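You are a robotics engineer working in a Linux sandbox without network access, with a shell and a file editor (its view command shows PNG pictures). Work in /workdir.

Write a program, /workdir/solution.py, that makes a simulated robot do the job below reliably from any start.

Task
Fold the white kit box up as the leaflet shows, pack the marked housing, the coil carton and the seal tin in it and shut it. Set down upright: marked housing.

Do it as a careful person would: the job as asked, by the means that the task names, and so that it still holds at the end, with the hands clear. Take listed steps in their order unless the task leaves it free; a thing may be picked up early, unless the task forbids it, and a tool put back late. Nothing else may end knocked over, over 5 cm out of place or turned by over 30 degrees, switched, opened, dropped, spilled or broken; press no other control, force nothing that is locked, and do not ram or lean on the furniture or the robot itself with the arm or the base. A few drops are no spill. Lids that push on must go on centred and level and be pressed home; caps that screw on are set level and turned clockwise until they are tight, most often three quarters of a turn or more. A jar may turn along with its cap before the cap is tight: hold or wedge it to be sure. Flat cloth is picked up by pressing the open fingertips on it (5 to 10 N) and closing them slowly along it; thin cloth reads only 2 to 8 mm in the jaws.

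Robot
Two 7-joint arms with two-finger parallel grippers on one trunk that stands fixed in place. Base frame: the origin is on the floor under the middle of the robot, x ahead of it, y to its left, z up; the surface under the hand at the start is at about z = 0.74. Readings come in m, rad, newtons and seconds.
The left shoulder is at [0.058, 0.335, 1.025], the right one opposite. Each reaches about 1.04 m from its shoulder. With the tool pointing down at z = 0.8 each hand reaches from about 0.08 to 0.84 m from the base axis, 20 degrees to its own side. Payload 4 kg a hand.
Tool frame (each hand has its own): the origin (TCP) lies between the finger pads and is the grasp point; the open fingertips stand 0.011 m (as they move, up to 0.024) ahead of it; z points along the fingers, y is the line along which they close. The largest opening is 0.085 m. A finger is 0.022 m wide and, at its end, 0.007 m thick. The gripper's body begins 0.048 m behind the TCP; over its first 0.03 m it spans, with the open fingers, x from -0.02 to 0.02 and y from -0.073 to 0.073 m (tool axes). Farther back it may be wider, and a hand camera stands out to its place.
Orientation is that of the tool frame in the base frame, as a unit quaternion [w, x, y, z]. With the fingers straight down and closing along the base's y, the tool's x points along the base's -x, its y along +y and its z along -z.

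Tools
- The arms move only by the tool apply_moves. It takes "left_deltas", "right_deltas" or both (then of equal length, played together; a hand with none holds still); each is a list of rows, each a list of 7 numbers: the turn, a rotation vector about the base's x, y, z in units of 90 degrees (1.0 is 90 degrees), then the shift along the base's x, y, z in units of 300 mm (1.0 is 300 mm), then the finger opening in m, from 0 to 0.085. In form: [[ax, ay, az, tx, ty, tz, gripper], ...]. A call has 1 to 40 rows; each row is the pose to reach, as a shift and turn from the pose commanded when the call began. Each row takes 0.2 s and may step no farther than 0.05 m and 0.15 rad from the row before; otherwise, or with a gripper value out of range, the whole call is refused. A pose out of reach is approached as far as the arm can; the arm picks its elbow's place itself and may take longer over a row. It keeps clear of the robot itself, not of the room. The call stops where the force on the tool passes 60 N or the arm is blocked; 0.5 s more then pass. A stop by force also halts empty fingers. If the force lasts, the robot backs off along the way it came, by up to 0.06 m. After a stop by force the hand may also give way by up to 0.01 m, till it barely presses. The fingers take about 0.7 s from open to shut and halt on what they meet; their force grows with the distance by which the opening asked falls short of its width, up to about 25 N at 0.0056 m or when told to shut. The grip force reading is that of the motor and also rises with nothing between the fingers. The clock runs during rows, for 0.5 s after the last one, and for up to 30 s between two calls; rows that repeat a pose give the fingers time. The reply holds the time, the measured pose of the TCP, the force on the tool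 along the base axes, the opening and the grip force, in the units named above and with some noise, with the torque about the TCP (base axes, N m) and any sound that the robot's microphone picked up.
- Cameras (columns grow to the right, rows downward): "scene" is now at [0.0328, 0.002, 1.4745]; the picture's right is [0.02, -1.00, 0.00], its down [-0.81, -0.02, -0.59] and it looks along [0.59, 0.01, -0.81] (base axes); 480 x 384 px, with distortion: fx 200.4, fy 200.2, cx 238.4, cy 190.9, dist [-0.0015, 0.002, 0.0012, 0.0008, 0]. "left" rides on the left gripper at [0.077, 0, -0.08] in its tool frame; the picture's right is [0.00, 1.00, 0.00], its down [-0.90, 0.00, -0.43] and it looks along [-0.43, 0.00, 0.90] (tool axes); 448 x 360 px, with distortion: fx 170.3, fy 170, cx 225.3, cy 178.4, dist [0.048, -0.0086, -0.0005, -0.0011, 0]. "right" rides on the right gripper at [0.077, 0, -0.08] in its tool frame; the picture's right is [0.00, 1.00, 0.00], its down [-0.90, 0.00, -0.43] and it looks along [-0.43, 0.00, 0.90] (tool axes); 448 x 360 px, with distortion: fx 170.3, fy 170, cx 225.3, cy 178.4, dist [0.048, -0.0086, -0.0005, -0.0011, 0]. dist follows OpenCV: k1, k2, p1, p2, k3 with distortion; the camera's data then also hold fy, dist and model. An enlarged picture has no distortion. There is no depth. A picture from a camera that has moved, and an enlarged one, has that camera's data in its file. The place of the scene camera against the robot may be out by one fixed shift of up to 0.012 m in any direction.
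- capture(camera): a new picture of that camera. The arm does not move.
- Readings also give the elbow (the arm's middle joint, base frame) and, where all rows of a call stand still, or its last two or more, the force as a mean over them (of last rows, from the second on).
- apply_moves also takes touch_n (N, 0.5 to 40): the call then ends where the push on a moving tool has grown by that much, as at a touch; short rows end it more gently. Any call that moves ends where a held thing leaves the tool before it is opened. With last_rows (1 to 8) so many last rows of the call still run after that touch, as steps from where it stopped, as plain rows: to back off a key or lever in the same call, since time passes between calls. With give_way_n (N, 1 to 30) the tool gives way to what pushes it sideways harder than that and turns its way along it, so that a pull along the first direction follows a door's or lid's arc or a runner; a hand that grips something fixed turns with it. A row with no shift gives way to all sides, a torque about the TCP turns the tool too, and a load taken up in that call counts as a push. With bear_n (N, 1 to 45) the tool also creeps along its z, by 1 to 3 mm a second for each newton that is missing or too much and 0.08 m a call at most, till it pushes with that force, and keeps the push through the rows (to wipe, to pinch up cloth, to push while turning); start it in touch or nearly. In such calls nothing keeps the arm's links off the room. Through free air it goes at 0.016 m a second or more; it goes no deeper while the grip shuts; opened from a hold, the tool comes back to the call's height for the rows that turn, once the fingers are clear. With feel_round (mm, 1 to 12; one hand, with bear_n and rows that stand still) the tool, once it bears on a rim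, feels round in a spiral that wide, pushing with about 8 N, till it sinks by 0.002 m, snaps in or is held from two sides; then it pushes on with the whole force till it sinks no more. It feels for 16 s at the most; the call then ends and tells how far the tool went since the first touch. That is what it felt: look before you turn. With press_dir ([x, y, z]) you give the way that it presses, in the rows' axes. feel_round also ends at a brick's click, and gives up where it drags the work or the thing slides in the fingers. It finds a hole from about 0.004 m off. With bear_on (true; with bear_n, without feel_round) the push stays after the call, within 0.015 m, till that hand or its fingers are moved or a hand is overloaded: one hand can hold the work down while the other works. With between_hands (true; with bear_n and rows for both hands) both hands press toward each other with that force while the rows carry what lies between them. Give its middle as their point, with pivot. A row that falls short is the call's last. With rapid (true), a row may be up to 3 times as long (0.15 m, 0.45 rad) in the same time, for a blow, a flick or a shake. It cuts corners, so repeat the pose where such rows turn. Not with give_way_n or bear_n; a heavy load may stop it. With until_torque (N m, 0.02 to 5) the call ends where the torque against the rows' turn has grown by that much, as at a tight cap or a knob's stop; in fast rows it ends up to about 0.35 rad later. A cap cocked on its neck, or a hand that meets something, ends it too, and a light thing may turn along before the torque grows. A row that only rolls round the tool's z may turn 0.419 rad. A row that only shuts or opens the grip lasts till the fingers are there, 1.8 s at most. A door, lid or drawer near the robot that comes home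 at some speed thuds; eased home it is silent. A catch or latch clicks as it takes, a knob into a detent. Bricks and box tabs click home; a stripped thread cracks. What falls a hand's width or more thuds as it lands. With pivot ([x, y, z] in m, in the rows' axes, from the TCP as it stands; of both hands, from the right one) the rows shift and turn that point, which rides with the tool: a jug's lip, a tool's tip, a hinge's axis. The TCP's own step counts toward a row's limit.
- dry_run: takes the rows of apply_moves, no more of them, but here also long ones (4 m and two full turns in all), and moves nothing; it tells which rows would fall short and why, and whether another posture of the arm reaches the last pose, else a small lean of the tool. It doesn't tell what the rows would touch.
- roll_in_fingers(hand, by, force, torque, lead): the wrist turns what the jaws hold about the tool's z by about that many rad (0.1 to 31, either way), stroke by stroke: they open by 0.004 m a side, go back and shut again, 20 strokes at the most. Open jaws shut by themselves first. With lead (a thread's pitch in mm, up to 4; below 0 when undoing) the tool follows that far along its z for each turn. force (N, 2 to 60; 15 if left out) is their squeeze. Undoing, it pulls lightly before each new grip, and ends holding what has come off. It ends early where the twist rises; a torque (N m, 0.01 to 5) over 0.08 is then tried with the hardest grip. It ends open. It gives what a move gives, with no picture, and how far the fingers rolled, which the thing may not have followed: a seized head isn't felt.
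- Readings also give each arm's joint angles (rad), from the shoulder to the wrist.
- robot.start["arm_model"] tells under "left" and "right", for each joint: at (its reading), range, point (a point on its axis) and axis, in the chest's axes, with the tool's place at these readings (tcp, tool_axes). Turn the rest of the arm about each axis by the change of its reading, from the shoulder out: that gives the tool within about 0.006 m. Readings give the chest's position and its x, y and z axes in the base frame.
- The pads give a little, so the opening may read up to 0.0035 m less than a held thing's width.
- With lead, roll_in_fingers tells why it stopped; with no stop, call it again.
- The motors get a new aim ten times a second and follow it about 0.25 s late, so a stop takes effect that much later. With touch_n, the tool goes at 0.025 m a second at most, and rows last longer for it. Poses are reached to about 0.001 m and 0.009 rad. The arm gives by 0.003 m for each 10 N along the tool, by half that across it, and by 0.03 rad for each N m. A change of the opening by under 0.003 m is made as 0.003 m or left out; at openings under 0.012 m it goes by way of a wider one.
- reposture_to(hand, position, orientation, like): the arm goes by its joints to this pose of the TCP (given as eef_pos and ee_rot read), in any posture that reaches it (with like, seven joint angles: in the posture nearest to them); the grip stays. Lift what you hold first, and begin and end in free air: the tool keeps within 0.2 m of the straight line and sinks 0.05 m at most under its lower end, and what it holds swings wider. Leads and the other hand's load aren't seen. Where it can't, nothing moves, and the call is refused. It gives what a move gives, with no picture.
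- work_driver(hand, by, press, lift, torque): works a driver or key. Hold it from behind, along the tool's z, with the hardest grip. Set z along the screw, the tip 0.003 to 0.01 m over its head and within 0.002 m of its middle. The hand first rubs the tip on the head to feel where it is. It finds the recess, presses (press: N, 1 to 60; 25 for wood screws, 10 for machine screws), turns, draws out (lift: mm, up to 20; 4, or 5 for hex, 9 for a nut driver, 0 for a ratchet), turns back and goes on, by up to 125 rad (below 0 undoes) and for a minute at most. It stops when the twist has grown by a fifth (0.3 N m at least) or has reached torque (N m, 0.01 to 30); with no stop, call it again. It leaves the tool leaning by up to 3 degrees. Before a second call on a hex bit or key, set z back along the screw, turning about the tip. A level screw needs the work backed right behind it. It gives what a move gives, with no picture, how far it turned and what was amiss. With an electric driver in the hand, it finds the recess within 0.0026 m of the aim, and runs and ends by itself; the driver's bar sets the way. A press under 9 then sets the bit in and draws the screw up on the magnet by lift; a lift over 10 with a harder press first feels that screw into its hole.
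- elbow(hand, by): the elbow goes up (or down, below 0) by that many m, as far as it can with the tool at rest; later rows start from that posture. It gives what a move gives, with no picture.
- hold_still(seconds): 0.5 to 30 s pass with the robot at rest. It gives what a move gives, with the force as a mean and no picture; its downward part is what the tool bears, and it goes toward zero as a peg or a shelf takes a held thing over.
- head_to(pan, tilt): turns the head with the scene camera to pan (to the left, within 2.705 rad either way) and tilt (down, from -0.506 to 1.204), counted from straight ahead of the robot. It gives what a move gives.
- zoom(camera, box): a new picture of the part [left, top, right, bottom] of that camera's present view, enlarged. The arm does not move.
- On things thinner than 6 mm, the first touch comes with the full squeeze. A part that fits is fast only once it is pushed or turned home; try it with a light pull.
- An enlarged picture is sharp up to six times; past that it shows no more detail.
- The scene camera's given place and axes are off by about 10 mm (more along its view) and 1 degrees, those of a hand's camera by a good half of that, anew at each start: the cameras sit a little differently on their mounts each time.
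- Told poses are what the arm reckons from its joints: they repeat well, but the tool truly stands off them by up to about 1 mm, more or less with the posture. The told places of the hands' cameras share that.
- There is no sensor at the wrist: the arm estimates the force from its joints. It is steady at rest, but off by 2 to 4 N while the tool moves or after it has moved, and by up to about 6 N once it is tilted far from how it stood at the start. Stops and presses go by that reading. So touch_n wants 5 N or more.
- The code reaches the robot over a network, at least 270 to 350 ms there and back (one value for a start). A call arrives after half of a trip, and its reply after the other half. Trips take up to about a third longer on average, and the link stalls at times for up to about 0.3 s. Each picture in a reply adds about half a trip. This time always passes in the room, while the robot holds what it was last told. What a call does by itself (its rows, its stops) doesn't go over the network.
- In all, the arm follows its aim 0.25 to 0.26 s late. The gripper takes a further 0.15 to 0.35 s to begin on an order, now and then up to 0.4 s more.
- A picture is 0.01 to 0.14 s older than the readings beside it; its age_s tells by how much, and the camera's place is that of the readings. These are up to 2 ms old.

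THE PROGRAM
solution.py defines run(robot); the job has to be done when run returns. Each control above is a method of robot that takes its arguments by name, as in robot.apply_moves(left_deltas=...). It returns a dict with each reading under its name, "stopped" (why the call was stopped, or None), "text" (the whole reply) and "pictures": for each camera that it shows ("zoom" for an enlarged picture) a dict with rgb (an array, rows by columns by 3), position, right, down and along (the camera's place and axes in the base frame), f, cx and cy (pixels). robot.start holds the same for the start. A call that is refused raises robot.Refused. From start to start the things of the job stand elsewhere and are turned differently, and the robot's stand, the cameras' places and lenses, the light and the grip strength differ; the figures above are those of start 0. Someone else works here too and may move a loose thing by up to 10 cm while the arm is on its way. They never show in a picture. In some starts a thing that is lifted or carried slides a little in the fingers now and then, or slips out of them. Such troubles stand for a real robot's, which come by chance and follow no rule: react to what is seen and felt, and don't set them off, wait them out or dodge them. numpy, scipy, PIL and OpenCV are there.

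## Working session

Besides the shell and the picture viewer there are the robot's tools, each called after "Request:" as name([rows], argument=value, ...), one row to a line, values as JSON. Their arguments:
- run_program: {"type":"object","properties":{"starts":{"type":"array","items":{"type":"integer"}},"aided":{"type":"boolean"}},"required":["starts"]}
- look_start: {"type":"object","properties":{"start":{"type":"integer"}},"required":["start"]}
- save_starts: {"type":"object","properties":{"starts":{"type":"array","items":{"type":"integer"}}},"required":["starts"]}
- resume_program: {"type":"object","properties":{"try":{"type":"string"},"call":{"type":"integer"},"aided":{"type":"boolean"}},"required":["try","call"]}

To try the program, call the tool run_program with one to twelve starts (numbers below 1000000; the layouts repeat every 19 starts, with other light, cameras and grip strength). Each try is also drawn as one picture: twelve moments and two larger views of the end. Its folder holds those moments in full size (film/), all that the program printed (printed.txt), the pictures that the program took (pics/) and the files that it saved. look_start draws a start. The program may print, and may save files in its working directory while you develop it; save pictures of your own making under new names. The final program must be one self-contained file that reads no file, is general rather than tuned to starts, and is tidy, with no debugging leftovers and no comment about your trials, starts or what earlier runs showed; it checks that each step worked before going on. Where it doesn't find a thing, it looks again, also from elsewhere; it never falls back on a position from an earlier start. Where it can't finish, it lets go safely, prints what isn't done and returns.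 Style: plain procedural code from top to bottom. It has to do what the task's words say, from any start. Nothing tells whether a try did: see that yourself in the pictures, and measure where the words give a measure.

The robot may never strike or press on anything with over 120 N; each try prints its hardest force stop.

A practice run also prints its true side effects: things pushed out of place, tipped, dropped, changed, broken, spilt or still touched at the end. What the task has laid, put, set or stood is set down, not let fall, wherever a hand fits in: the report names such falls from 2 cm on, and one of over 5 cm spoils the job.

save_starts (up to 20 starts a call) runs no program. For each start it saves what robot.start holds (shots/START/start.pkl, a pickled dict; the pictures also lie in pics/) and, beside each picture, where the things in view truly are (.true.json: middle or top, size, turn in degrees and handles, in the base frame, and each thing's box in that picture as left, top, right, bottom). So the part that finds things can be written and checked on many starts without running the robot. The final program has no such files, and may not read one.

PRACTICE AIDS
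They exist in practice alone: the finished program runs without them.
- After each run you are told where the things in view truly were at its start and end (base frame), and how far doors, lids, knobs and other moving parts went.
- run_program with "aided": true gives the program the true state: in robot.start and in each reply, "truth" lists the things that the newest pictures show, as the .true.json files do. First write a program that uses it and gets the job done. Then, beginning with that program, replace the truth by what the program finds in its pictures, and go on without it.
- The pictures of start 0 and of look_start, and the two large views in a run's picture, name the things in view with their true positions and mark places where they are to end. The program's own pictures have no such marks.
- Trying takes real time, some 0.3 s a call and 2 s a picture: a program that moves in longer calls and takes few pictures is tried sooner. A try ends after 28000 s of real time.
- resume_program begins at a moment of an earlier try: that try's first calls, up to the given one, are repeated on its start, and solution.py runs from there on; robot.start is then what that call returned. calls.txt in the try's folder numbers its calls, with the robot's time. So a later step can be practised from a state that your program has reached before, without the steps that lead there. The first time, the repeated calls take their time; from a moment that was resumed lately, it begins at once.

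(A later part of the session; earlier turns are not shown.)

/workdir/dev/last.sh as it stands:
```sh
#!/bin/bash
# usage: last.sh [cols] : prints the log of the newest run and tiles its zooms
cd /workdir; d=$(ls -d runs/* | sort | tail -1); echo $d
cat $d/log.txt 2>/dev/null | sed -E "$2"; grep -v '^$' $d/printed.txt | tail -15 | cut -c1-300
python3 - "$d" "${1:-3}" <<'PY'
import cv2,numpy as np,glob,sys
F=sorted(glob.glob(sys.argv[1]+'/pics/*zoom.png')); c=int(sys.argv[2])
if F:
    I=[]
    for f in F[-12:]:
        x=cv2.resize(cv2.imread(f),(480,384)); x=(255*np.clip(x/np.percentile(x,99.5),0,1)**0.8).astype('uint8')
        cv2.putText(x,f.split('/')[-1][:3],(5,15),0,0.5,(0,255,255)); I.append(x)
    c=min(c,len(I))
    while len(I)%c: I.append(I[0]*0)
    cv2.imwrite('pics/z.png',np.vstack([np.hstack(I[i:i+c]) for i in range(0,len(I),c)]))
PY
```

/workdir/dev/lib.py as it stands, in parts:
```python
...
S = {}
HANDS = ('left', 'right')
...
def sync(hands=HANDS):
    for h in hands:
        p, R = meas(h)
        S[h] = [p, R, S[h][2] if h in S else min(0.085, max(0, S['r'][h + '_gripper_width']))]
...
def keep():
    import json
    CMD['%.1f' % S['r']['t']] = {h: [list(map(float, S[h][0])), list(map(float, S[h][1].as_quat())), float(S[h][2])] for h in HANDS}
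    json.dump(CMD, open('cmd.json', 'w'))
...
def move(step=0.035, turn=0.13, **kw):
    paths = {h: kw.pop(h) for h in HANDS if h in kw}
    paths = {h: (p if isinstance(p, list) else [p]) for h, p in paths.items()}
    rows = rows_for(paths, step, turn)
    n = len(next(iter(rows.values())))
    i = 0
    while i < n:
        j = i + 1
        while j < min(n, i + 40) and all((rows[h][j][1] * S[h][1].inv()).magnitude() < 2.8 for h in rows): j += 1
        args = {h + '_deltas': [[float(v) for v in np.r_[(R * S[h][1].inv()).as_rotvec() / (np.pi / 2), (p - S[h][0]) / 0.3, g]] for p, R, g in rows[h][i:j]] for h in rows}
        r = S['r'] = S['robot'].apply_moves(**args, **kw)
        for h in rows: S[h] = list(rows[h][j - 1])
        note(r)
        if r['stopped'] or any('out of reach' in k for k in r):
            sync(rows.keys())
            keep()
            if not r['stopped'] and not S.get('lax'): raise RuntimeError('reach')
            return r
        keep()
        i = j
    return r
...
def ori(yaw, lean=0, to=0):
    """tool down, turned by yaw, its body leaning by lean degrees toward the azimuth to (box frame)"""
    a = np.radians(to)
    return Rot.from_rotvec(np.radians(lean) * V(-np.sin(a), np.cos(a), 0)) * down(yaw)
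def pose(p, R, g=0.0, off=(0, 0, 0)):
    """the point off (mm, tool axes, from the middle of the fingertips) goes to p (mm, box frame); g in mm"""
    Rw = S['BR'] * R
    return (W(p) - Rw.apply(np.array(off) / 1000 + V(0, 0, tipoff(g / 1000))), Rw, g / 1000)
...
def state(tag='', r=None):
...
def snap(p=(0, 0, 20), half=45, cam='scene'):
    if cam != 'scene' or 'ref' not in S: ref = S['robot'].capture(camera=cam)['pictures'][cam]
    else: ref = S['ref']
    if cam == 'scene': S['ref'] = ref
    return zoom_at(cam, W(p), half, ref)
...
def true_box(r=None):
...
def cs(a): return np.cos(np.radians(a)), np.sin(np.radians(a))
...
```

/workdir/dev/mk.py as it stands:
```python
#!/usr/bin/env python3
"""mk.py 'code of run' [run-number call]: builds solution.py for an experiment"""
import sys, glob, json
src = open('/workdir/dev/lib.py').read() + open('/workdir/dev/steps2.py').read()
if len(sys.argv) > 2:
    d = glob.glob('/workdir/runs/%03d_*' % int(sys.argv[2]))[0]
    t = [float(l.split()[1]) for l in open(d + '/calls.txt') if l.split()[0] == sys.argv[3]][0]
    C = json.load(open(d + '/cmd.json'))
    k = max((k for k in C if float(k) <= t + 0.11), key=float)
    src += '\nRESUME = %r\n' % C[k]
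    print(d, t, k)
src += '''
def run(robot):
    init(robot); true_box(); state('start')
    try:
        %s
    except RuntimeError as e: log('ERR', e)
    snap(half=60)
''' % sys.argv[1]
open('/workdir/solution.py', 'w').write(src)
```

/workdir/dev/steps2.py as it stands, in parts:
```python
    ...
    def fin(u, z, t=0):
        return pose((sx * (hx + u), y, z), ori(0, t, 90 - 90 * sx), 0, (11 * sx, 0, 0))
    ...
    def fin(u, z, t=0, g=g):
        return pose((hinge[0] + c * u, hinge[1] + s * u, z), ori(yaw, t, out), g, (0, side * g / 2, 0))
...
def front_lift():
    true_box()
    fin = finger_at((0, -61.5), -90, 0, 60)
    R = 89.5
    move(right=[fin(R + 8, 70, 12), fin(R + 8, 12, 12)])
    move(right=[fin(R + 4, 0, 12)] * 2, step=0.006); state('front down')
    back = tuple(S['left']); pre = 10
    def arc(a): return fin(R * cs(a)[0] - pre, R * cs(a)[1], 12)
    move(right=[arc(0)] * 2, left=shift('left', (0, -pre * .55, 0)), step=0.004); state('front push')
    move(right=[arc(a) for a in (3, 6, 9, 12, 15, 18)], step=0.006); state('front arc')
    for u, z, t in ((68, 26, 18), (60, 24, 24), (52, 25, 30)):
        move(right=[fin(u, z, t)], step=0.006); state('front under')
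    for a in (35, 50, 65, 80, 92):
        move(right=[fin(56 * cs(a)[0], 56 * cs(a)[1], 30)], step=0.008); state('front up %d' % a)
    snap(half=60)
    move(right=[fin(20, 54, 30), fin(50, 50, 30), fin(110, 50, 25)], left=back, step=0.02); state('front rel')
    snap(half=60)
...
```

Request:
resume_program(try="020_start12", call=44, aided=true)

```text
start 12: the program ran to its end; ended at 162 s after 33 calls; force stops 0; side effects: kit box is still touched; kit box inner is still touched; picture: runs/021_start12/film.png
truly, at the start (base frame, m): white kit box middle [0.454, 0.152, 0.741], turned -3.0 degrees; marked housing middle [0.461, -0.198, 0.756], turned 101.0 degrees; white kit box inside top [0.454, 0.153, 0.743], turned -3.0 degrees; coil carton middle [0.374, -0.121, 0.755], turned 73.0 degrees; seal tin middle [0.57, -0.194, 0.75], turned -49.0 degrees; white kit box right side middle [0.557, 0.147, 0.741], turned to 0.0 degrees (shut 90.0, open 0.0); white kit box right front ear middle [0.553, 0.062, 0.741], turned to -0.0 degrees (shut 90.0, open 0.0); white kit box front wall middle [0.45, 0.069, 0.741], turned to -0.0 degrees (shut 90.0, open 0.0); white kit box right back ear middle [0.561, 0.229, 0.741], turned to 0.0 degrees (shut 90.0, open 0.0); white kit box wall top middle [0.449, 0.044, 0.741], turned to -0.0 degrees (shut 90.0, open 0.0); white kit box back wall middle [0.458, 0.235, 0.741], turned to -0.0 degrees (shut 90.0, open 0.0); white kit box inner wall middle [0.448, 0.019, 0.741], turned to 0.0 degrees (shut 90.0, open 0.0); white kit box left side middle [0.351, 0.157, 0.741], turned to 0.0 degrees (shut 90.0, open 0.0); leaflet middle [0.769, 0.034, 0.873], turned -96.0 degrees; white kit box right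 lid wing middle [0.555, 0.311, 0.741], turned to 0.0 degrees (shut 90.0, open 0.0); white kit box left front ear middle [0.347, 0.072, 0.741], turned to -0.0 degrees (shut 90.0, open 0.0)
truly, at the end (base frame, m): white kit box middle [0.461, 0.151, 0.741], turned -6.0 degrees; marked housing middle [0.461, -0.198, 0.756], turned 101.0 degrees; white kit box inside top [0.461, 0.152, 0.743], turned -6.0 degrees; coil carton middle [0.374, -0.121, 0.755], turned 73.0 degrees; seal tin middle [0.57, -0.194, 0.75], turned -49.0 degrees; white kit box back wall middle [0.469, 0.233, 0.741], turned to 0.0 degrees (shut 90.0, open 0.0); white kit box inner wall middle [0.453, 0.071, 0.802], turned to 54.6 degrees (shut 90.0, open 0.0); white kit box right back ear middle [0.528, 0.203, 0.767], turned to 88.0 degrees (shut 90.0, open 0.0); white kit box left back ear middle [0.405, 0.216, 0.767], turned to 87.5 degrees (shut 90.0, open 0.0); white kit box wall top middle [0.452, 0.063, 0.78], turned to 5.0 degrees (shut 90.0, open 0.0); white kit box front wall middle [0.453, 0.077, 0.759], turned to 55.4 degrees (shut 90.0, open 0.0); white kit box right front ear middle [0.513, 0.086, 0.767], turned to 88.8 degrees (shut 90.0, open 0.0); white kit box left front ear middle [0.396, 0.098, 0.768], turned to 87.8 degrees (shut 90.0, open 0.0); white kit box right side middle [0.546, 0.142, 0.763], turned to 80.0 degrees (shut 90.0, open 0.0); white kit box left side middle [0.376, 0.159, 0.763], turned to 78.8 degrees (shut 90.0, open 0.0); white kit box lid middle [0.477, 0.311, 0.742], turned to 0.0 degrees (shut 90.0, open 0.0)
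truly, parts that move: white kit box right side turns from 90 (shut) to 0 (open) degrees: 0 at the start, 0 to 135.6 on the way, 80 at the end; white kit box right front ear turns from 90 (shut) to 0 (open) degrees: -0 at the start, -2.5 to 154.6 on the way, 88.8 at the end; white kit box front wall turns from 90 (shut) to 0 (open) degrees: -0 at the start, -0.3 to 91.6 on the way, 55.4 at the end; white kit box right back ear turns from 90 (shut) to 0 (open) degrees: 0 at the start, -2.5 to 154.7 on the way, 88 at the end; white kit box wall top turns from 90 (shut) to 0 (open) degrees: -0 at the start, -0 to 16.8 on the way, 5 at the end; white kit box back wall turns from 90 (shut) to 0 (open) degrees: -0 at the start, -0 to 0.3 on the way, 0 at the end; white kit box inner wall turns from 90 (shut) to 0 (open) degrees: 0 at the start, 0 to 97.1 on the way, 54.6 at the end; white kit box left side turns from 90 (shut) to 0 (open) degrees: 0 at the start, 0 to 133.6 on the way, 78.8 at the end
```

```bash
cd /workdir && dev/last.sh 3 's/LBe=[0-9]+ RBe=[0-9]+ //'
```

```text
runs/021_start12
start | t113 Ls=76 Rs=75 LFe=88 RFe=89 box 0,0,1 -6 | L 1.3,45.2,4.7 F-3,2,29 g0.0 R -52.5,-79.5,75.7 F2,-0,1 g0.0 
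front down | t116 Ls=76 Rs=75 LFe=88 RFe=89 box 1,0,1 -6 | L 1.4,45.1,4.8 F-3,1,29 g0.0 R -0.3,-126.5,7.6 F-0,-2,4 g61.2 
front push | t119 Ls=76 Rs=75 LFe=88 RFe=89 box 1,0,1 -6 | L 1.5,45.0,4.6 F-5,11,30 g0.0 R 0.7,-120.9,7.3 F-0,-14,7 g63.1 
front arc | t121 Ls=76 Rs=75 LFe=88 RFe=89 F=4 T=14 I=13 box 1,0,1 -6 | L 1.6,45.1,4.6 F-5,11,30 g0.0 R 1.2,-114.8,33.4 F1,-13,3 g62.5 
front under | t122 Ls=76 Rs=75 LFe=88 RFe=89 T=17 I=21 box 1,0,1 -6 | L 1.7,45.1,4.6 F-5,11,30 g0.0 R 1.1,-112.1,36.9 F-1,-16,8 g63.6 
front under | t123 Ls=76 Rs=75 LFe=88 RFe=89 T=14 I=27 box 1,0,1 -6 | L 1.8,45.6,4.6 F-5,12,30 g0.0 R 1.4,-110.7,41.0 F-1,-27,17 g66.0 
front under | t124 Ls=76 Rs=75 LFe=88 RFe=89 T=7 I=27 box 1,0,1 -6 | L 1.8,45.8,4.6 F-4,12,30 g0.0 R 1.5,-114.2,38.5 F-2,-28,16 g66.0 
front up 35 | t125 Ls=76 Rs=75 LFe=88 RFe=89 T=11 I=84 box 1,1,1 -6 | L 2.0,46.0,4.6 F-4,11,30 g0.0 R 0.6,-83.2,46.9 F2,-4,3 g60.5 
front up 50 | t127 Ls=76 Rs=75 LFe=88 RFe=89 F=13 T=14 I=82 box 1,0,1 -6 | L 2.4,45.6,4.6 F-4,11,30 g0.0 R 0.3,-74.0,56.9 F2,-3,1 g61.6 
front up 65 | t128 Ls=76 Rs=75 LFe=88 RFe=89 F=28 T=14 I=84 box 2,0,1 -6 | L 2.5,45.3,4.7 F-4,10,30 g0.0 R 0.3,-61.4,66.0 F2,-3,0 g61.2 
front up 80 | t129 Ls=76 Rs=75 LFe=88 RFe=89 F=43 T=14 I=88 box 2,0,1 -6 | L 2.5,45.2,4.8 F-3,10,30 g0.0 R 0.2,-47.2,70.3 F2,-4,2 g61.2 
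front up 92 | t130 Ls=76 Rs=75 LFe=88 RFe=89 F=55 T=14 I=89 box 2,0,1 -6 | L 2.6,45.0,4.8 F-3,10,29 g0.0 R 0.3,-34.9,72.0 F2,-4,2 g61.2 
front rel | t133 Ls=76 Rs=75 LFe=88 RFe=89 F=26 T=5 I=50 box 2,-1,1 -6 | L 2.7,44.9,4.9 F-1,1,28 g0.0 R -0.3,-145.2,62.7 F1,1,0 g60.7 
roll ready | t135 Ls=76 Rs=75 LFe=88 RFe=89 F=26 T=5 I=50 box 0,0,1 -6 | L 0.5,45.7,4.9 F-1,1,28 g0.0 R -0.1,-144.3,50.4 F0,2,0 g25.5 
roll 40 | t137 Ls=76 Rs=75 LFe=88 RFe=89 F=30 T=7 I=67 box 0,0,1 -6 | L 0.5,45.7,4.9 F-1,1,28 g0.0 R -0.1,-114.4,52.4 F2,0,2 g25.5 
roll 20 | t138 Ls=76 Rs=75 LFe=88 RFe=89 F=44 T=9 I=74 box 0,0,1 -6 | L 0.6,45.7,4.9 F-1,1,28 g0.0 R -0.1,-93.4,56.9 F0,-2,1 g25.5 
roll 5 | t140 Ls=76 Rs=75 LFe=88 RFe=89 F=55 T=10 I=76 box 0,0,1 -6 | L 0.6,45.7,4.9 F-1,1,28 g0.0 R 0.3,-78.9,58.8 F2,-2,2 g25.5 
roll -8 | t141 Ls=76 Rs=75 LFe=88 RFe=89 F=64 T=11 I=79 box 0,0,1 -6 | L 0.6,45.7,4.9 F-1,1,28 g0.0 R -0.2,-66.3,56.6 F1,-2,2 g25.5 
roll -16 | t142 Ls=76 Rs=75 LFe=88 RFe=89 F=80 T=10 I=70 box 0,0,1 -6 | L 0.6,45.7,4.9 F-1,1,28 g0.0 R 0.8,-57.5,55.2 F1,-2,8 g27.3 
roll -21 | t143 Ls=76 Rs=76 LFe=92 RFe=95 F=91 T=10 I=70 box 0,0,1 -6 | L 0.6,45.7,4.9 F-1,2,28 g0.0 R 0.7,-51.5,50.5 F1,-3,11 g29.7 
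down 32 | t145 Ls=76 Rs=76 LFe=93 RFe=96 F=91 T=11 I=77 box 0,0,1 -6 | L 0.6,45.7,4.9 F-0,1,28 g0.0 R 0.6,-51.8,48.0 F-2,-9,20 g30.4 
down 26 | t146 Ls=77 Rs=77 LFe=94 RFe=96 F=92 T=14 I=78 box 0,0,1 -6 | L 0.6,45.7,4.9 F-0,1,27 g0.0 R 0.7,-49.9,47.6 F-3,-11,31 g31.9 
down 20 | t147 Ls=78 Rs=79 LFe=90 RFe=93 F=90 T=9 I=92 box 0,0,1 -6 | L 0.7,45.7,4.9 F-0,1,28 g0.0 R 0.7,-40.6,42.3 F-0,5,29 g35.6 
down 14 | t148 Ls=79 Rs=80 LFe=89 RFe=90 F=89 T=11 I=97 box 0,0,1 -6 | L 0.7,45.7,4.9 F-1,1,28 g0.0 R 0.9,-42.8,29.7 F3,9,11 g64.9 
   KEY stopped in row 3 (right hand) the held thing left the tool; the commanded pose is now the measured one
pinch | t152 Ls=79 Rs=80 LFe=88 RFe=89 F=86 T=9 I=92 box 0,1,1 -6 | L 1.2,45.7,6.1 F-0,1,4 g0.0 R 0.9,-53.9,19.5 F1,-3,4 g39.2 stopped in row 3 (right hand): the held thing left the tool;
 allow a turn about the tool's z of: [5.934, -1.571]
chest position: [0.0001, -0.0001, 1.0247]
chest axes: [[1.0, 0.0, 0.0001], [0.0, 1.0, 0.0], [-0.0001, 0.0, 1.0]]
head pan, tilt: [0.079, 1.049]
stopped in row 3 (right hand): the held thing left the tool; the commanded pose is now the measured one
pinch | t153 Ls=79 Rs=80 LFe=88 RFe=89 F=83 T=9 I=88 box 0,1,1 -6 | L 1.2,45.8,6.0 F0,1,4 g0.0 R 0.9,-57.3,16.1 F1,-1,7 g37.6 
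les: [0.414, 1.096, -0.866, 1.312, 0.862, 1.112, 1.663]
right_elbow: [0.4041, -0.1868, 1.2222]
right joints allow a turn about the tool's z of: [5.934, -1.571]
chest position: [0.0, -0.0001, 1.0247]
chest axes: [[1.0, 0.0, 0.0002], [0.0, 1.0, 0.0], [-0.0002, 0.0, 1.0]]
head pan, tilt: [0.079, 1.049]
   KEY stopped in row 6 (right hand) the held thing left the tool; the commanded pose is now the measured one
free | t162 Ls=79 Rs=80 LFe=88 RFe=89 F=56 T=5 I=55 box 0,1,1 -6 | L 0.9,46.0,6.3 F1,-1,2 g0.0 R 0.0,-57.8,78.7 F0,-1,2 g31.9 stopped in row 6 (right hand): the held thing left the tool;
```

View /workdir/pics/z.png

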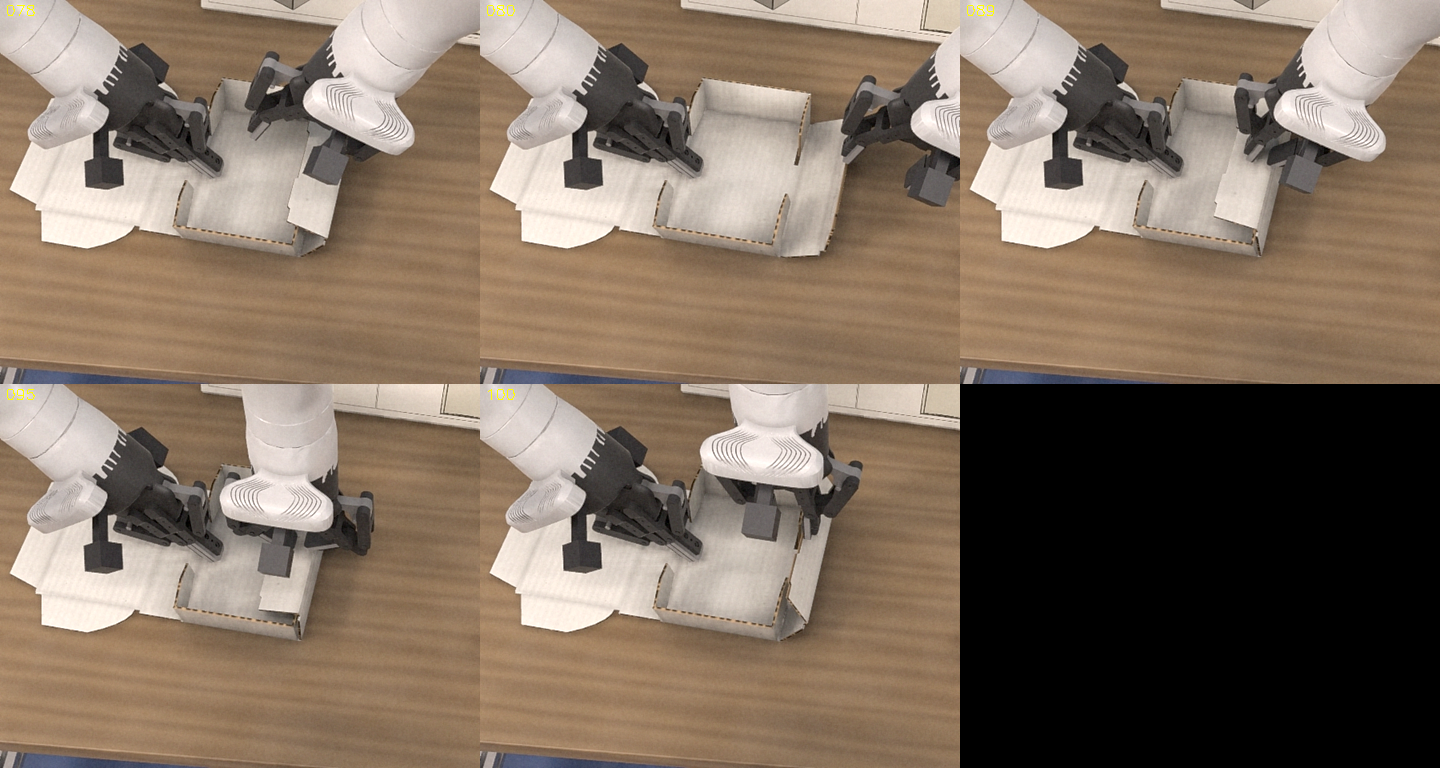

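```bash
cd /workdir && python3 - <<'E'
s=open('dev/lib.py').read()
s=s.replace("            sync(rows.keys())\n            keep()","            sync(HANDS if r['stopped'] else rows.keys())\n            keep()")
open('dev/lib.py','w').write(s)
s=open('dev/steps2.py').read()
a=s.index("    for u, z, t in ((68, 26")
s=s[:a]+'''    for u, z, t in ((68, 34, 14), (60, 39, 16), (50, 44, 20), (38, 49, 25), (24, 54, 30), (10, 57, 30), (-2, 57, 30)):
        move(right=[fin(u, z, t)], step=0.006); state('front curl')
    move(right=[fin(20, 54, 30), fin(50, 50, 30), fin(120, 30, 35)], left=back, step=0.02); state('front rel')
def roll():
    true_box()
    def lead(u, z, t, g): return pose((0, -61.5 - u, z), ori(0, t, -90), g, (0, g / 2, 0))
    def trail(u, z, t, g): return pose((0, -61.5 - u, z), ori(0, t, -90), g, (0, -g / 2, 0))
    move(right=[lead(72, 54, 38, 60)] * 2); state('roll ready')
    for u, z in ((40, 56), (20, 60), (5, 61), (-10, 61)):
        move(right=[lead(u, z, 38, 60)], step=0.008); state('roll %d' % u)
    move(right=[lead(-10, 61, 38, g) for g in (55, 50, 45, 40, 38, 38)]); state('narrow')
    move(right=[trail(2, 36, 38, 38)], step=0.005); state('upright')
    snap(half=60)
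    for z, t, g in ((34, 28, 32), (30, 20, 28), (26, 12, 25), (22, 5, 22), (16, 0, 18)):
        move(right=[trail(2, z, t, g)] * 2, step=0.005); state('down %d' % z)
    snap(half=60)
    move(right=[trail(1.5, 12, 0, 14)] * 3); state('pinch')
    move(right=[pose((0, -58.1, 12), ori(0), 0)] * 4); state('pinch')
    move(right=[pose((0, -58.1, 12), ori(0), 30)] * 4 + [pose((0, -58.1, 80), ori(0), 30)]); state('free')
'''
open('dev/steps2.py','w').write(s)
E
dev/mk.py 'front_lift(); roll()' 20 44
```

```text
/workdir/runs/020_start12 112.9 112.9
```

Request:
resume_program(try="020_start12", call=44, aided=true)

```text
start 12: the program ran to its end; ended at 158 s after 31 calls; force stops 0; side effects: kit box is still touched; picture: runs/022_start12/film.png
truly, at the start (base frame, m): white kit box middle [0.454, 0.152, 0.741], turned -3.0 degrees; marked housing middle [0.461, -0.198, 0.756], turned 101.0 degrees; white kit box inside top [0.454, 0.153, 0.743], turned -3.0 degrees; coil carton middle [0.374, -0.121, 0.755], turned 73.0 degrees; seal tin middle [0.57, -0.194, 0.75], turned -49.0 degrees; white kit box right side middle [0.557, 0.147, 0.741], turned to 0.0 degrees (shut 90.0, open 0.0); white kit box right front ear middle [0.553, 0.062, 0.741], turned to -0.0 degrees (shut 90.0, open 0.0); white kit box front wall middle [0.45, 0.069, 0.741], turned to -0.0 degrees (shut 90.0, open 0.0); white kit box right back ear middle [0.561, 0.229, 0.741], turned to 0.0 degrees (shut 90.0, open 0.0); white kit box wall top middle [0.449, 0.044, 0.741], turned to -0.0 degrees (shut 90.0, open 0.0); white kit box back wall middle [0.458, 0.235, 0.741], turned to -0.0 degrees (shut 90.0, open 0.0); white kit box inner wall middle [0.448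, 0.019, 0.741], turned to 0.0 degrees (shut 90.0, open 0.0); white kit box left side middle [0.351, 0.157, 0.741], turned to 0.0 degrees (shut 90.0, open 0.0); leaflet middle [0.769, 0.034, 0.873], turned -96.0 degrees; white kit box right lid wing middle [0.555, 0.311, 0.741], turned to 0.0 degrees (shut 90.0, open 0.0); white kit box left front ear middle [0.347, 0.072, 0.741], turned to -0.0 degrees (shut 90.0, open 0.0)
truly, at the end (base frame, m): white kit box middle [0.461, 0.15, 0.741], turned -6.0 degrees; marked housing middle [0.461, -0.198, 0.756], turned 101.0 degrees; white kit box inside top [0.461, 0.151, 0.743], turned -6.0 degrees; coil carton middle [0.374, -0.121, 0.755], turned 73.0 degrees; seal tin middle [0.57, -0.194, 0.75], turned -49.0 degrees; white kit box back wall middle [0.469, 0.232, 0.741], turned to 0.3 degrees (shut 90.0, open 0.0); white kit box right back ear middle [0.53, 0.202, 0.768], turned to 88.1 degrees (shut 90.0, open 0.0); white kit box left back ear middle [0.404, 0.215, 0.768], turned to 87.6 degrees (shut 90.0, open 0.0); white kit box left front ear middle [0.395, 0.097, 0.769], turned to 87.9 degrees (shut 90.0, open 0.0); white kit box right front ear middle [0.515, 0.085, 0.769], turned to 89.0 degrees (shut 90.0, open 0.0); white kit box inner wall middle [0.449, 0.031, 0.763], turned to 58.9 degrees (shut 90.0, open 0.0); white kit box front wall middle [0.452, 0.067, 0.742], turned to 0.7 degrees (shut 90.0, open 0.0); white kit box right side middle [0.547, 0.141, 0.762], turned to 75.0 degrees (shut 90.0, open 0.0); white kit box left side middle [0.374, 0.158, 0.762], turned to 75.9 degrees (shut 90.0, open 0.0); white kit box lid middle [0.477, 0.31, 0.742], turned to -0.2 degrees (shut 90.0, open 0.0);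 white kit box wall top middle [0.45, 0.042, 0.743], turned to 8.2 degrees (shut 90.0, open 0.0)
truly, parts that move: white kit box right side turns from 90 (shut) to 0 (open) degrees: 0 at the start, 0 to 75 on the way, 75 at the end; white kit box right front ear turns from 90 (shut) to 0 (open) degrees: -0 at the start, -0 to 89.1 on the way, 89 at the end; white kit box front wall turns from 90 (shut) to 0 (open) degrees: -0 at the start, -0.2 to 12.4 on the way, 0.7 at the end; white kit box right back ear turns from 90 (shut) to 0 (open) degrees: 0 at the start, 0 to 88.2 on the way, 88.1 at the end; white kit box wall top turns from 90 (shut) to 0 (open) degrees: -0 at the start, -0 to 24.2 on the way, 8.2 at the end; white kit box back wall turns from 90 (shut) to 0 (open) degrees: -0 at the start, -0 to 0.3 on the way, 0.3 at the end; white kit box inner wall turns from 90 (shut) to 0 (open) degrees: 0 at the start, 0 to 108.9 on the way, 58.9 at the end; white kit box left side turns from 90 (shut) to 0 (open) degrees: 0 at the start, 0 to 75.9 on the way, 75.9 at the end
```

```bash
cd /workdir && dev/last.sh 3 's/LBe=[0-9]+ RBe=[0-9]+ //; s/\| L [^R]*//'
```

```text
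runs/022_start12
start | t113 Ls=76 Rs=75 LFe=88 RFe=89 box 0,0,1 -6 R -52.5,-79.5,75.7 F2,-0,1 g0.0 
front down | t116 Ls=76 Rs=75 LFe=88 RFe=89 box 1,0,1 -6 R -0.1,-126.3,7.7 F-0,-2,4 g61.2 
front push | t119 Ls=76 Rs=75 LFe=88 RFe=89 box 1,0,1 -6 R 0.7,-121.0,7.2 F-0,-13,7 g62.7 
front arc | t121 Ls=76 Rs=75 LFe=88 RFe=89 F=5 T=12 I=12 box 1,0,1 -6 R 1.0,-115.2,33.2 F1,-12,2 g62.5 
front curl | t122 Ls=76 Rs=75 LFe=88 RFe=89 T=24 I=26 box 1,0,1 -6 R 1.0,-106.3,42.1 F0,-10,6 g62.0 
front curl | t123 Ls=76 Rs=75 LFe=88 RFe=89 T=24 I=43 box 1,0,1 -6 R 0.9,-96.6,49.9 F-1,-7,8 g61.6 
front curl | t125 Ls=76 Rs=75 LFe=88 RFe=89 T=20 I=57 box 1,0,1 -6 R 0.9,-86.4,56.5 F3,-5,4 g69.5 
front curl | t126 Ls=76 Rs=75 LFe=88 RFe=89 F=5 T=22 I=75 box 1,-1,1 -6 R 0.9,-73.7,63.0 F3,-2,2 g60.7 
front curl | t128 Ls=76 Rs=75 LFe=88 RFe=89 F=12 T=22 I=84 box 1,-1,1 -6 R -0.2,-61.0,69.2 F2,-3,0 g60.7 
front curl | t129 Ls=76 Rs=75 LFe=88 RFe=89 T=7 I=42 box 1,-1,1 -6 R 0.0,-45.3,71.8 F2,-1,-0 g60.1 
front curl | t130 Ls=76 Rs=75 LFe=88 RFe=89 T=7 I=42 box 1,-1,1 -6 R 0.1,-33.4,72.0 F2,-1,-1 g60.1 
front rel | t133 Ls=76 Rs=75 LFe=88 RFe=89 T=7 I=42 box 1,-2,1 -6 R -0.1,-157.4,47.0 F2,1,0 g60.1 
roll ready | t134 Ls=76 Rs=75 LFe=88 RFe=89 T=7 I=42 box 0,0,1 -6 R 0.2,-157.5,35.4 F2,-0,-1 g60.1 
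roll 40 | t136 Ls=76 Rs=75 LFe=88 RFe=89 T=7 I=42 box 0,0,1 -6 R -0.5,-126.0,37.4 F2,-0,1 g60.1 
roll 20 | t137 Ls=76 Rs=75 LFe=88 RFe=89 F=1 T=9 I=42 box 0,0,1 -6 R 0.1,-105.6,41.6 F3,-1,0 g60.1 
roll 5 | t138 Ls=76 Rs=75 LFe=88 RFe=89 F=3 T=14 I=59 box 0,0,1 -6 R 0.1,-92.2,42.7 F2,-5,1 g60.7 
roll -10 | t140 Ls=76 Rs=75 LFe=88 RFe=89 F=3 T=21 I=92 box 0,0,1 -6 R 0.5,-78.4,42.9 F3,-6,2 g61.2 
narrow | t142 Ls=76 Rs=75 LFe=88 RFe=89 F=8 T=20 I=109 box 0,1,1 -6 R 0.0,-68.2,49.2 F2,-3,2 g38.5 
upright | t143 Ls=76 Rs=75 LFe=88 RFe=89 F=1 T=8 I=60 box 0,1,1 -6 R -0.1,-48.3,47.3 F3,0,-0 g38.1 
down 34 | t146 Ls=76 Rs=75 LFe=88 RFe=89 F=1 T=8 I=59 box 0,1,1 -6 R -0.4,-49.3,41.3 F3,-0,1 g31.9 
down 30 | t148 Ls=76 Rs=75 LFe=88 RFe=89 F=1 T=8 I=59 box 0,1,1 -6 R 0.4,-50.6,34.9 F2,-1,0 g27.9 
down 26 | t149 Ls=76 Rs=75 LFe=88 RFe=89 F=1 T=8 I=59 box 0,1,1 -6 R 0.1,-51.9,28.5 F2,-0,-1 g24.9 
down 22 | t150 Ls=76 Rs=75 LFe=88 RFe=89 F=1 T=8 I=59 box 0,1,1 -6 R 0.2,-53.5,22.7 F1,-0,-0 g22.0 
down 16 | t152 Ls=76 Rs=75 LFe=88 RFe=89 F=1 T=8 I=59 box 0,1,1 -6 R -0.9,-55.1,15.9 F1,-1,-0 g18.0 
pinch | t154 Ls=76 Rs=75 LFe=88 RFe=89 F=1 T=8 I=59 box 1,1,1 -6 R 0.2,-56.3,11.6 F0,-0,0 g14.1 
pinch | t155 Ls=76 Rs=75 LFe=88 RFe=89 F=1 T=8 I=59 box 1,1,1 -6 R -0.0,-58.5,12.3 F1,1,-0 g0.0 
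free | t158 Ls=76 Rs=75 LFe=88 RFe=89 F=1 T=8 I=59 box 1,1,1 -6 R 0.3,-58.7,80.7 F0,-0,0 g29.9 
```

View /workdir/pics/z.png

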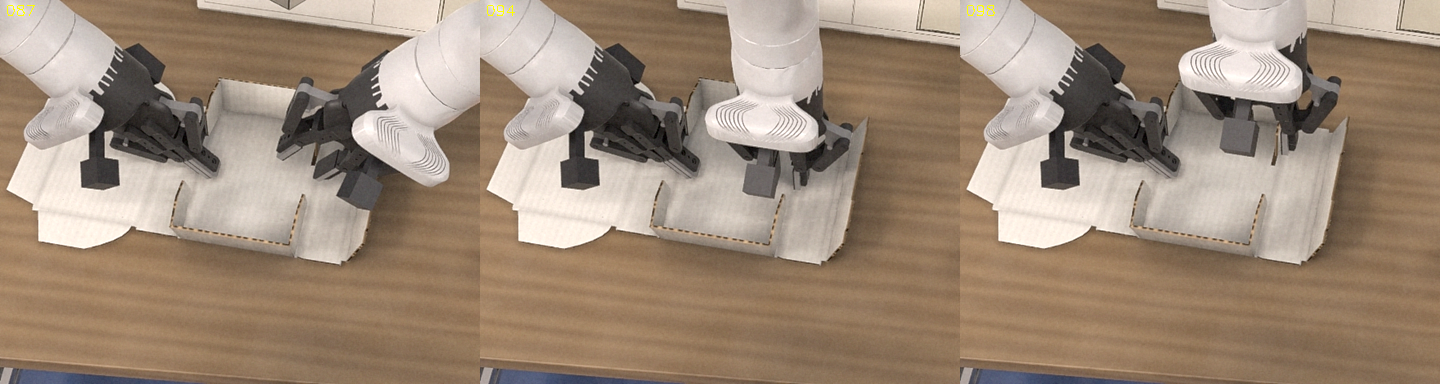

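```bash
cd /workdir && python3 - <<'E'
s=open('dev/steps2.py').read()
a=s.index("    for u, z, t in ((68, 34"); b=s.index('def roll')
s=s[:a]+'''    move(right=[fin(u, z, t) for u, z, t in ((68, 33, 14), (60, 37, 16), (50, 40, 18), (44, 40, 20))], step=0.006); state('front curl')
    move(right=[fin(70, 35, 25), fin(95, 20, 35), fin(80, 7, 40)], left=back, step=0.02); state('front rel')
    move(right=[fin(56, 7, 40)], step=0.008); state('front seat')
    for A in ((12, 20, 28), (36, 44, 52), (60, 70, 80), (90,)):
        move(right=[fin(52 * cs(a)[0] + 1, 52 * cs(a)[1], 40 - a / 9) for a in A], step=0.008); state('front up')
    snap(half=60)
    move(right=[fin(20, 50, 30), fin(50, 45, 30), fin(110, 25, 35)], step=0.02); state('front rel')
'''+s[b:]
open('dev/steps2.py','w').write(s)
E
dev/mk.py 'front_lift(); roll()' 20 44
```

```text
/workdir/runs/020_start12 112.9 112.9
```

Request:
resume_program(try="020_start12", call=44, aided=true)

```text
start 12: the program ran to its end; ended at 162 s after 32 calls; force stops 0; side effects: kit box is still touched; picture: runs/023_start12/film.png
truly, at the start (base frame, m): white kit box middle [0.454, 0.152, 0.741], turned -3.0 degrees; marked housing middle [0.461, -0.198, 0.756], turned 101.0 degrees; white kit box inside top [0.454, 0.153, 0.743], turned -3.0 degrees; coil carton middle [0.374, -0.121, 0.755], turned 73.0 degrees; seal tin middle [0.57, -0.194, 0.75], turned -49.0 degrees; white kit box right side middle [0.557, 0.147, 0.741], turned to 0.0 degrees (shut 90.0, open 0.0); white kit box right front ear middle [0.553, 0.062, 0.741], turned to -0.0 degrees (shut 90.0, open 0.0); white kit box front wall middle [0.45, 0.069, 0.741], turned to -0.0 degrees (shut 90.0, open 0.0); white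 kit box right back ear middle [0.561, 0.229, 0.741], turned to 0.0 degrees (shut 90.0, open 0.0); white kit box wall top middle [0.449, 0.044, 0.741], turned to -0.0 degrees (shut 90.0, open 0.0); white kit box back wall middle [0.458, 0.235, 0.741], turned to -0.0 degrees (shut 90.0, open 0.0); white kit box inner wall middle [0.448, 0.019, 0.741], turned to 0.0 degrees (shut 90.0, open 0.0); white kit box left side middle [0.351, 0.157, 0.741], turned to 0.0 degrees (shut 90.0, open 0.0); leaflet middle [0.769, 0.034, 0.873], turned -96.0 degrees; white kit box right lid wing middle [0.555, 0.311, 0.741], turned to 0.0 degrees (shut 90.0, open 0.0); white kit box left front ear middle [0.347, 0.072, 0.741], turned to -0.0 degrees (shut 90.0, open 0.0)
truly, at the end (base frame, m): white kit box middle [0.461, 0.15, 0.741], turned -6.0 degrees; marked housing middle [0.461, -0.198, 0.756], turned 101.0 degrees; white kit box inside top [0.461, 0.152, 0.743], turned -6.0 degrees; coil carton middle [0.374, -0.121, 0.755], turned 73.0 degrees; seal tin middle [0.57, -0.194, 0.75], turned -49.0 degrees; white kit box back wall middle [0.469, 0.233, 0.742], turned to 0.9 degrees (shut 90.0, open 0.0); white kit box inner wall middle [0.453, 0.076, 0.796], turned to 67.9 degrees (shut 90.0, open 0.0); white kit box right back ear middle [0.527, 0.203, 0.767], turned to 88.1 degrees (shut 90.0, open 0.0); white kit box left back ear middle [0.405, 0.215, 0.767], turned to 87.6 degrees (shut 90.0, open 0.0); white kit box wall top middle [0.452, 0.061, 0.779], turned to 16.7 degrees (shut 90.0, open 0.0); white kit box front wall middle [0.453, 0.076, 0.759], turned to 52.1 degrees (shut 90.0, open 0.0); white kit box left front ear middle [0.396, 0.097, 0.768], turned to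 87.5 degrees (shut 90.0, open 0.0); white kit box right front ear middle [0.513, 0.086, 0.767], turned to 88.3 degrees (shut 90.0, open 0.0); white kit box right side middle [0.545, 0.142, 0.763], turned to 80.2 degrees (shut 90.0, open 0.0); white kit box left side middle [0.375, 0.159, 0.763], turned to 78.8 degrees (shut 90.0, open 0.0); white kit box lid middle [0.476, 0.311, 0.742], turned to -0.3 degrees (shut 90.0, open 0.0)
truly, parts that move: white kit box right side turns from 90 (shut) to 0 (open) degrees: 0 at the start, 0 to 85 on the way, 80.2 at the end; white kit box right front ear turns from 90 (shut) to 0 (open) degrees: -0 at the start, -0 to 93.7 on the way, 88.3 at the end; white kit box front wall turns from 90 (shut) to 0 (open) degrees: -0 at the start, -0 to 91.5 on the way, 52.1 at the end; white kit box right back ear turns from 90 (shut) to 0 (open) degrees: 0 at the start, 0 to 88.2 on the way, 88.1 at the end; white kit box wall top turns from 90 (shut) to 0 (open) degrees: -0 at the start, -0 to 34.8 on the way, 16.7 at the end; white kit box back wall turns from 90 (shut) to 0 (open) degrees: -0 at the start, -0 to 1.3 on the way, 0.9 at the end; white kit box inner wall turns from 90 (shut) to 0 (open) degrees: 0 at the start, 0 to 114 on the way, 67.9 at the end; white kit box left side turns from 90 (shut) to 0 (open) degrees: 0 at the start, 0 to 85 on the way, 78.8 at the end
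```

```bash
cd /workdir && dev/last.sh 2 's/LBe=[0-9]+ RBe=[0-9]+ //; s/\| L [^R]*//'
```

```text
runs/023_start12
start | t113 Ls=76 Rs=75 LFe=88 RFe=89 box 0,0,1 -6 R -52.5,-79.5,75.7 F2,-0,1 g0.0 
front down | t116 Ls=76 Rs=75 LFe=88 RFe=89 box 1,0,1 -6 R -0.1,-126.3,7.7 F-0,-2,4 g61.2 
front push | t119 Ls=76 Rs=75 LFe=88 RFe=89 box 1,0,1 -6 R 0.7,-121.0,7.2 F-0,-13,7 g62.7 
front arc | t121 Ls=76 Rs=75 LFe=88 RFe=89 F=5 T=12 I=12 box 1,0,1 -6 R 1.0,-115.2,33.2 F1,-12,2 g62.5 
front curl | t123 Ls=76 Rs=75 LFe=88 RFe=89 F=4 T=17 I=69 box 1,-1,1 -6 R 0.4,-79.5,53.1 F1,-3,2 g70.0 
front rel | t125 Ls=76 Rs=75 LFe=88 RFe=89 F=1 T=8 I=36 box 1,-1,1 -6 R -0.1,-119.7,26.1 F2,-1,2 g60.1 
front seat | t127 Ls=76 Rs=75 LFe=88 RFe=89 F=2 T=8 I=38 box 1,-1,1 -6 R -0.1,-95.0,25.9 F2,-1,0 g60.1 
front up | t128 Ls=76 Rs=75 LFe=88 RFe=89 F=15 T=11 I=40 B=1 box 1,-1,3 -6 tilt1 R 0.5,-87.9,41.1 F2,-5,-0 g60.7 
front up | t130 Ls=76 Rs=75 LFe=88 RFe=89 F=43 T=11 I=41 B=1 box 1,-1,1 -6 R 0.5,-72.5,58.6 F3,-5,1 g60.7 
front up | t131 Ls=76 Rs=75 LFe=88 RFe=89 F=73 T=11 I=41 B=1 box 1,-1,1 -6 R 0.8,-47.4,69.7 F2,-3,5 g60.5 
front up | t132 Ls=76 Rs=75 LFe=88 RFe=89 F=85 T=11 I=41 B=1 box 1,-1,1 -6 R 0.7,-37.3,69.9 F2,-2,7 g60.5 
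front rel | t136 Ls=76 Rs=75 LFe=88 RFe=89 F=28 T=5 I=28 B=1 box 1,-1,1 -6 R 0.5,-147.3,42.5 F3,-0,2 g60.1 
roll ready | t137 Ls=76 Rs=75 LFe=88 RFe=89 F=24 T=4 I=26 B=1 box 0,0,1 -6 R 0.3,-157.5,35.5 F2,1,1 g60.1 
roll 40 | t139 Ls=76 Rs=75 LFe=88 RFe=89 F=44 T=9 I=43 B=1 box 0,0,1 -6 R -0.4,-125.2,37.5 F1,-1,0 g60.1 
roll 20 | t140 Ls=76 Rs=75 LFe=88 RFe=89 F=62 T=10 I=42 B=1 box 0,0,1 -6 R -0.1,-106.1,41.9 F2,-1,2 g60.1 
roll 5 | t141 Ls=76 Rs=75 LFe=88 RFe=89 F=75 T=10 I=44 B=1 box 0,0,1 -6 R 0.2,-90.7,42.9 F2,-2,2 g60.1 
roll -10 | t143 Ls=76 Rs=75 LFe=89 RFe=89 F=87 T=11 I=45 B=1 box 0,0,1 -6 R 0.4,-76.3,42.9 F2,-2,2 g60.1 
narrow | t145 Ls=76 Rs=75 LFe=88 RFe=89 F=83 T=13 I=52 B=1 box 0,0,1 -6 R 0.2,-67.1,49.6 F0,-0,1 g38.1 
upright | t146 Ls=76 Rs=75 LFe=94 RFe=94 F=92 T=13 I=56 B=1 box 0,0,1 -6 R 0.7,-49.5,49.0 F2,-3,3 g39.2 
down 34 | t149 Ls=77 Rs=77 LFe=94 RFe=93 F=91 T=14 I=72 B=1 box 0,0,1 -6 R 0.8,-48.7,46.0 F2,-2,8 g33.7 
down 30 | t150 Ls=77 Rs=77 LFe=93 RFe=93 F=91 T=15 I=79 B=1 box 0,0,1 -6 R 1.0,-48.1,45.1 F0,-3,18 g30.8 
down 26 | t151 Ls=78 Rs=78 LFe=92 RFe=92 F=91 T=13 I=89 B=1 box 0,0,1 -6 R 0.9,-48.8,43.8 F-1,-5,25 g28.8 
down 22 | t153 Ls=80 Rs=80 LFe=92 RFe=92 F=91 T=14 I=97 B=1 box 0,0,1 -6 R 0.8,-48.9,41.6 F-2,-6,29 g28.4 
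down 16 | t155 Ls=82 Rs=82 LFe=92 RFe=92 F=91 T=20 I=104 B=1 box 0,0,1 -6 R 1.1,-51.2,39.2 F-4,-8,34 g22.9 
pinch | t157 Ls=83 Rs=83 LFe=92 RFe=92 F=91 T=27 I=109 B=1 box 1,1,1 -6 R 0.9,-52.4,35.2 F-3,-8,37 g19.6 
pinch | t158 Ls=85 Rs=85 LFe=91 RFe=91 F=90 T=35 I=114 B=1 box 1,1,1 -6 R 1.3,-53.7,30.7 F-1,-3,30 g17.6 
free | t162 Ls=79 Rs=80 LFe=88 RFe=88 F=52 T=17 I=68 B=1 box 1,0,1 -6 R 0.1,-58.3,79.6 F1,0,0 g29.9 
```

View /workdir/pics/z.png

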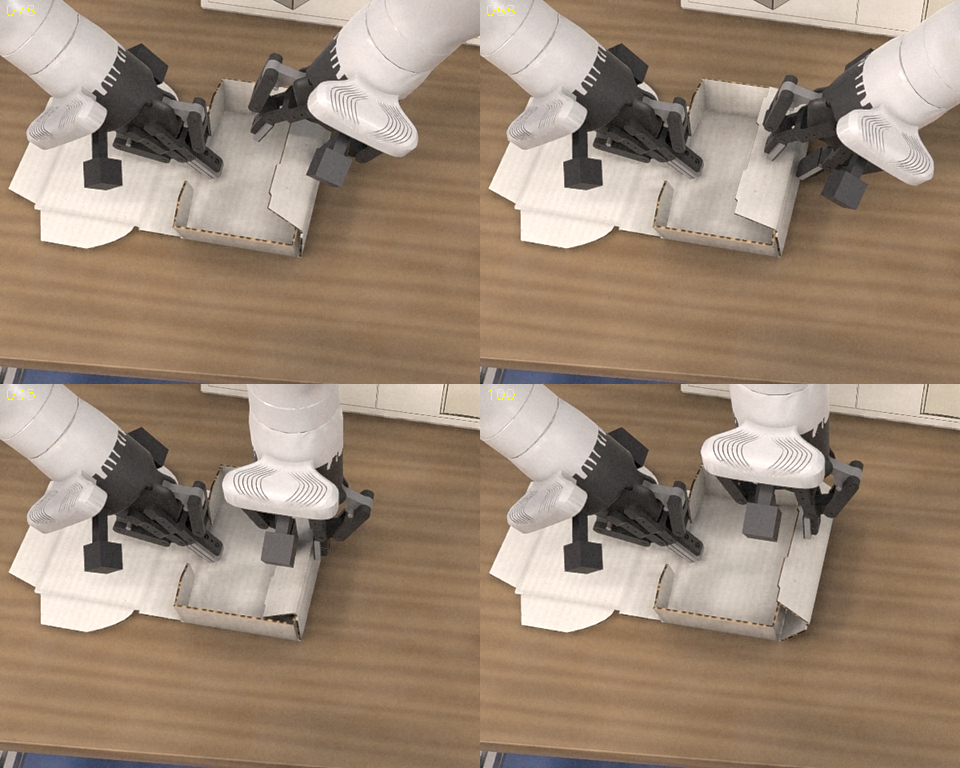

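```bash
cd /workdir && python3 - <<'E'
s=open('dev/steps2.py').read()
a=s.index("    move(right=[lead(-10, 61, 38, g)")
s=s[:a]+'''    tuck()
def tuck():
    def lead(u, z, t, g): return pose((0, -61.5 - u, z), ori(0, t, -90), g, (0, g / 2, 0))
    def trail(u, z, t, g): return pose((0, -61.5 - u, z), ori(0, t, -90), g, (0, -g / 2, 0))
    move(right=[lead(-10, 61, 38, g) for g in (55, 50, 45, 42, 42)]); state('narrow')
    move(right=[trail(2, 36, 38, 42)], step=0.005); state('upright')
    for z, t, g in ((33, 25, 40), (29, 12, 36), (24, 0, 31), (17, 0, 23), (12, 0, 16), (9, 0, 9)):
        move(right=[trail(1.5, z, t, S['right'][2] * 1000), trail(1.5, z, t, g), trail(1.5, z, t, g)], step=0.005); state('down %d' % z)
    snap(half=60)
    move(right=[pose((0, -58.1, 9), ori(0), 0)] * 4); state('pinch')
    move(right=[pose((0, -58.1, 4), ori(0), 0)] * 2); state('pinch down')
    move(right=[pose((0, -58.1, 12), ori(0), 30)] * 4 + [pose((0, -58.1, 80), ori(0), 30)]); state('free')
'''
open('dev/steps2.py','w').write(s)
E
grep -B1 -A1 " 14[23]\." runs/023_start12/calls.txt
```

```text
62 141.3 s apply_moves
63 142.6 s apply_moves
64 144.6 s apply_moves
```

```bash
cd /workdir && dev/mk.py 'tuck()' 23 63
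```

```text
/workdir/runs/023_start12 142.6 142.6
```

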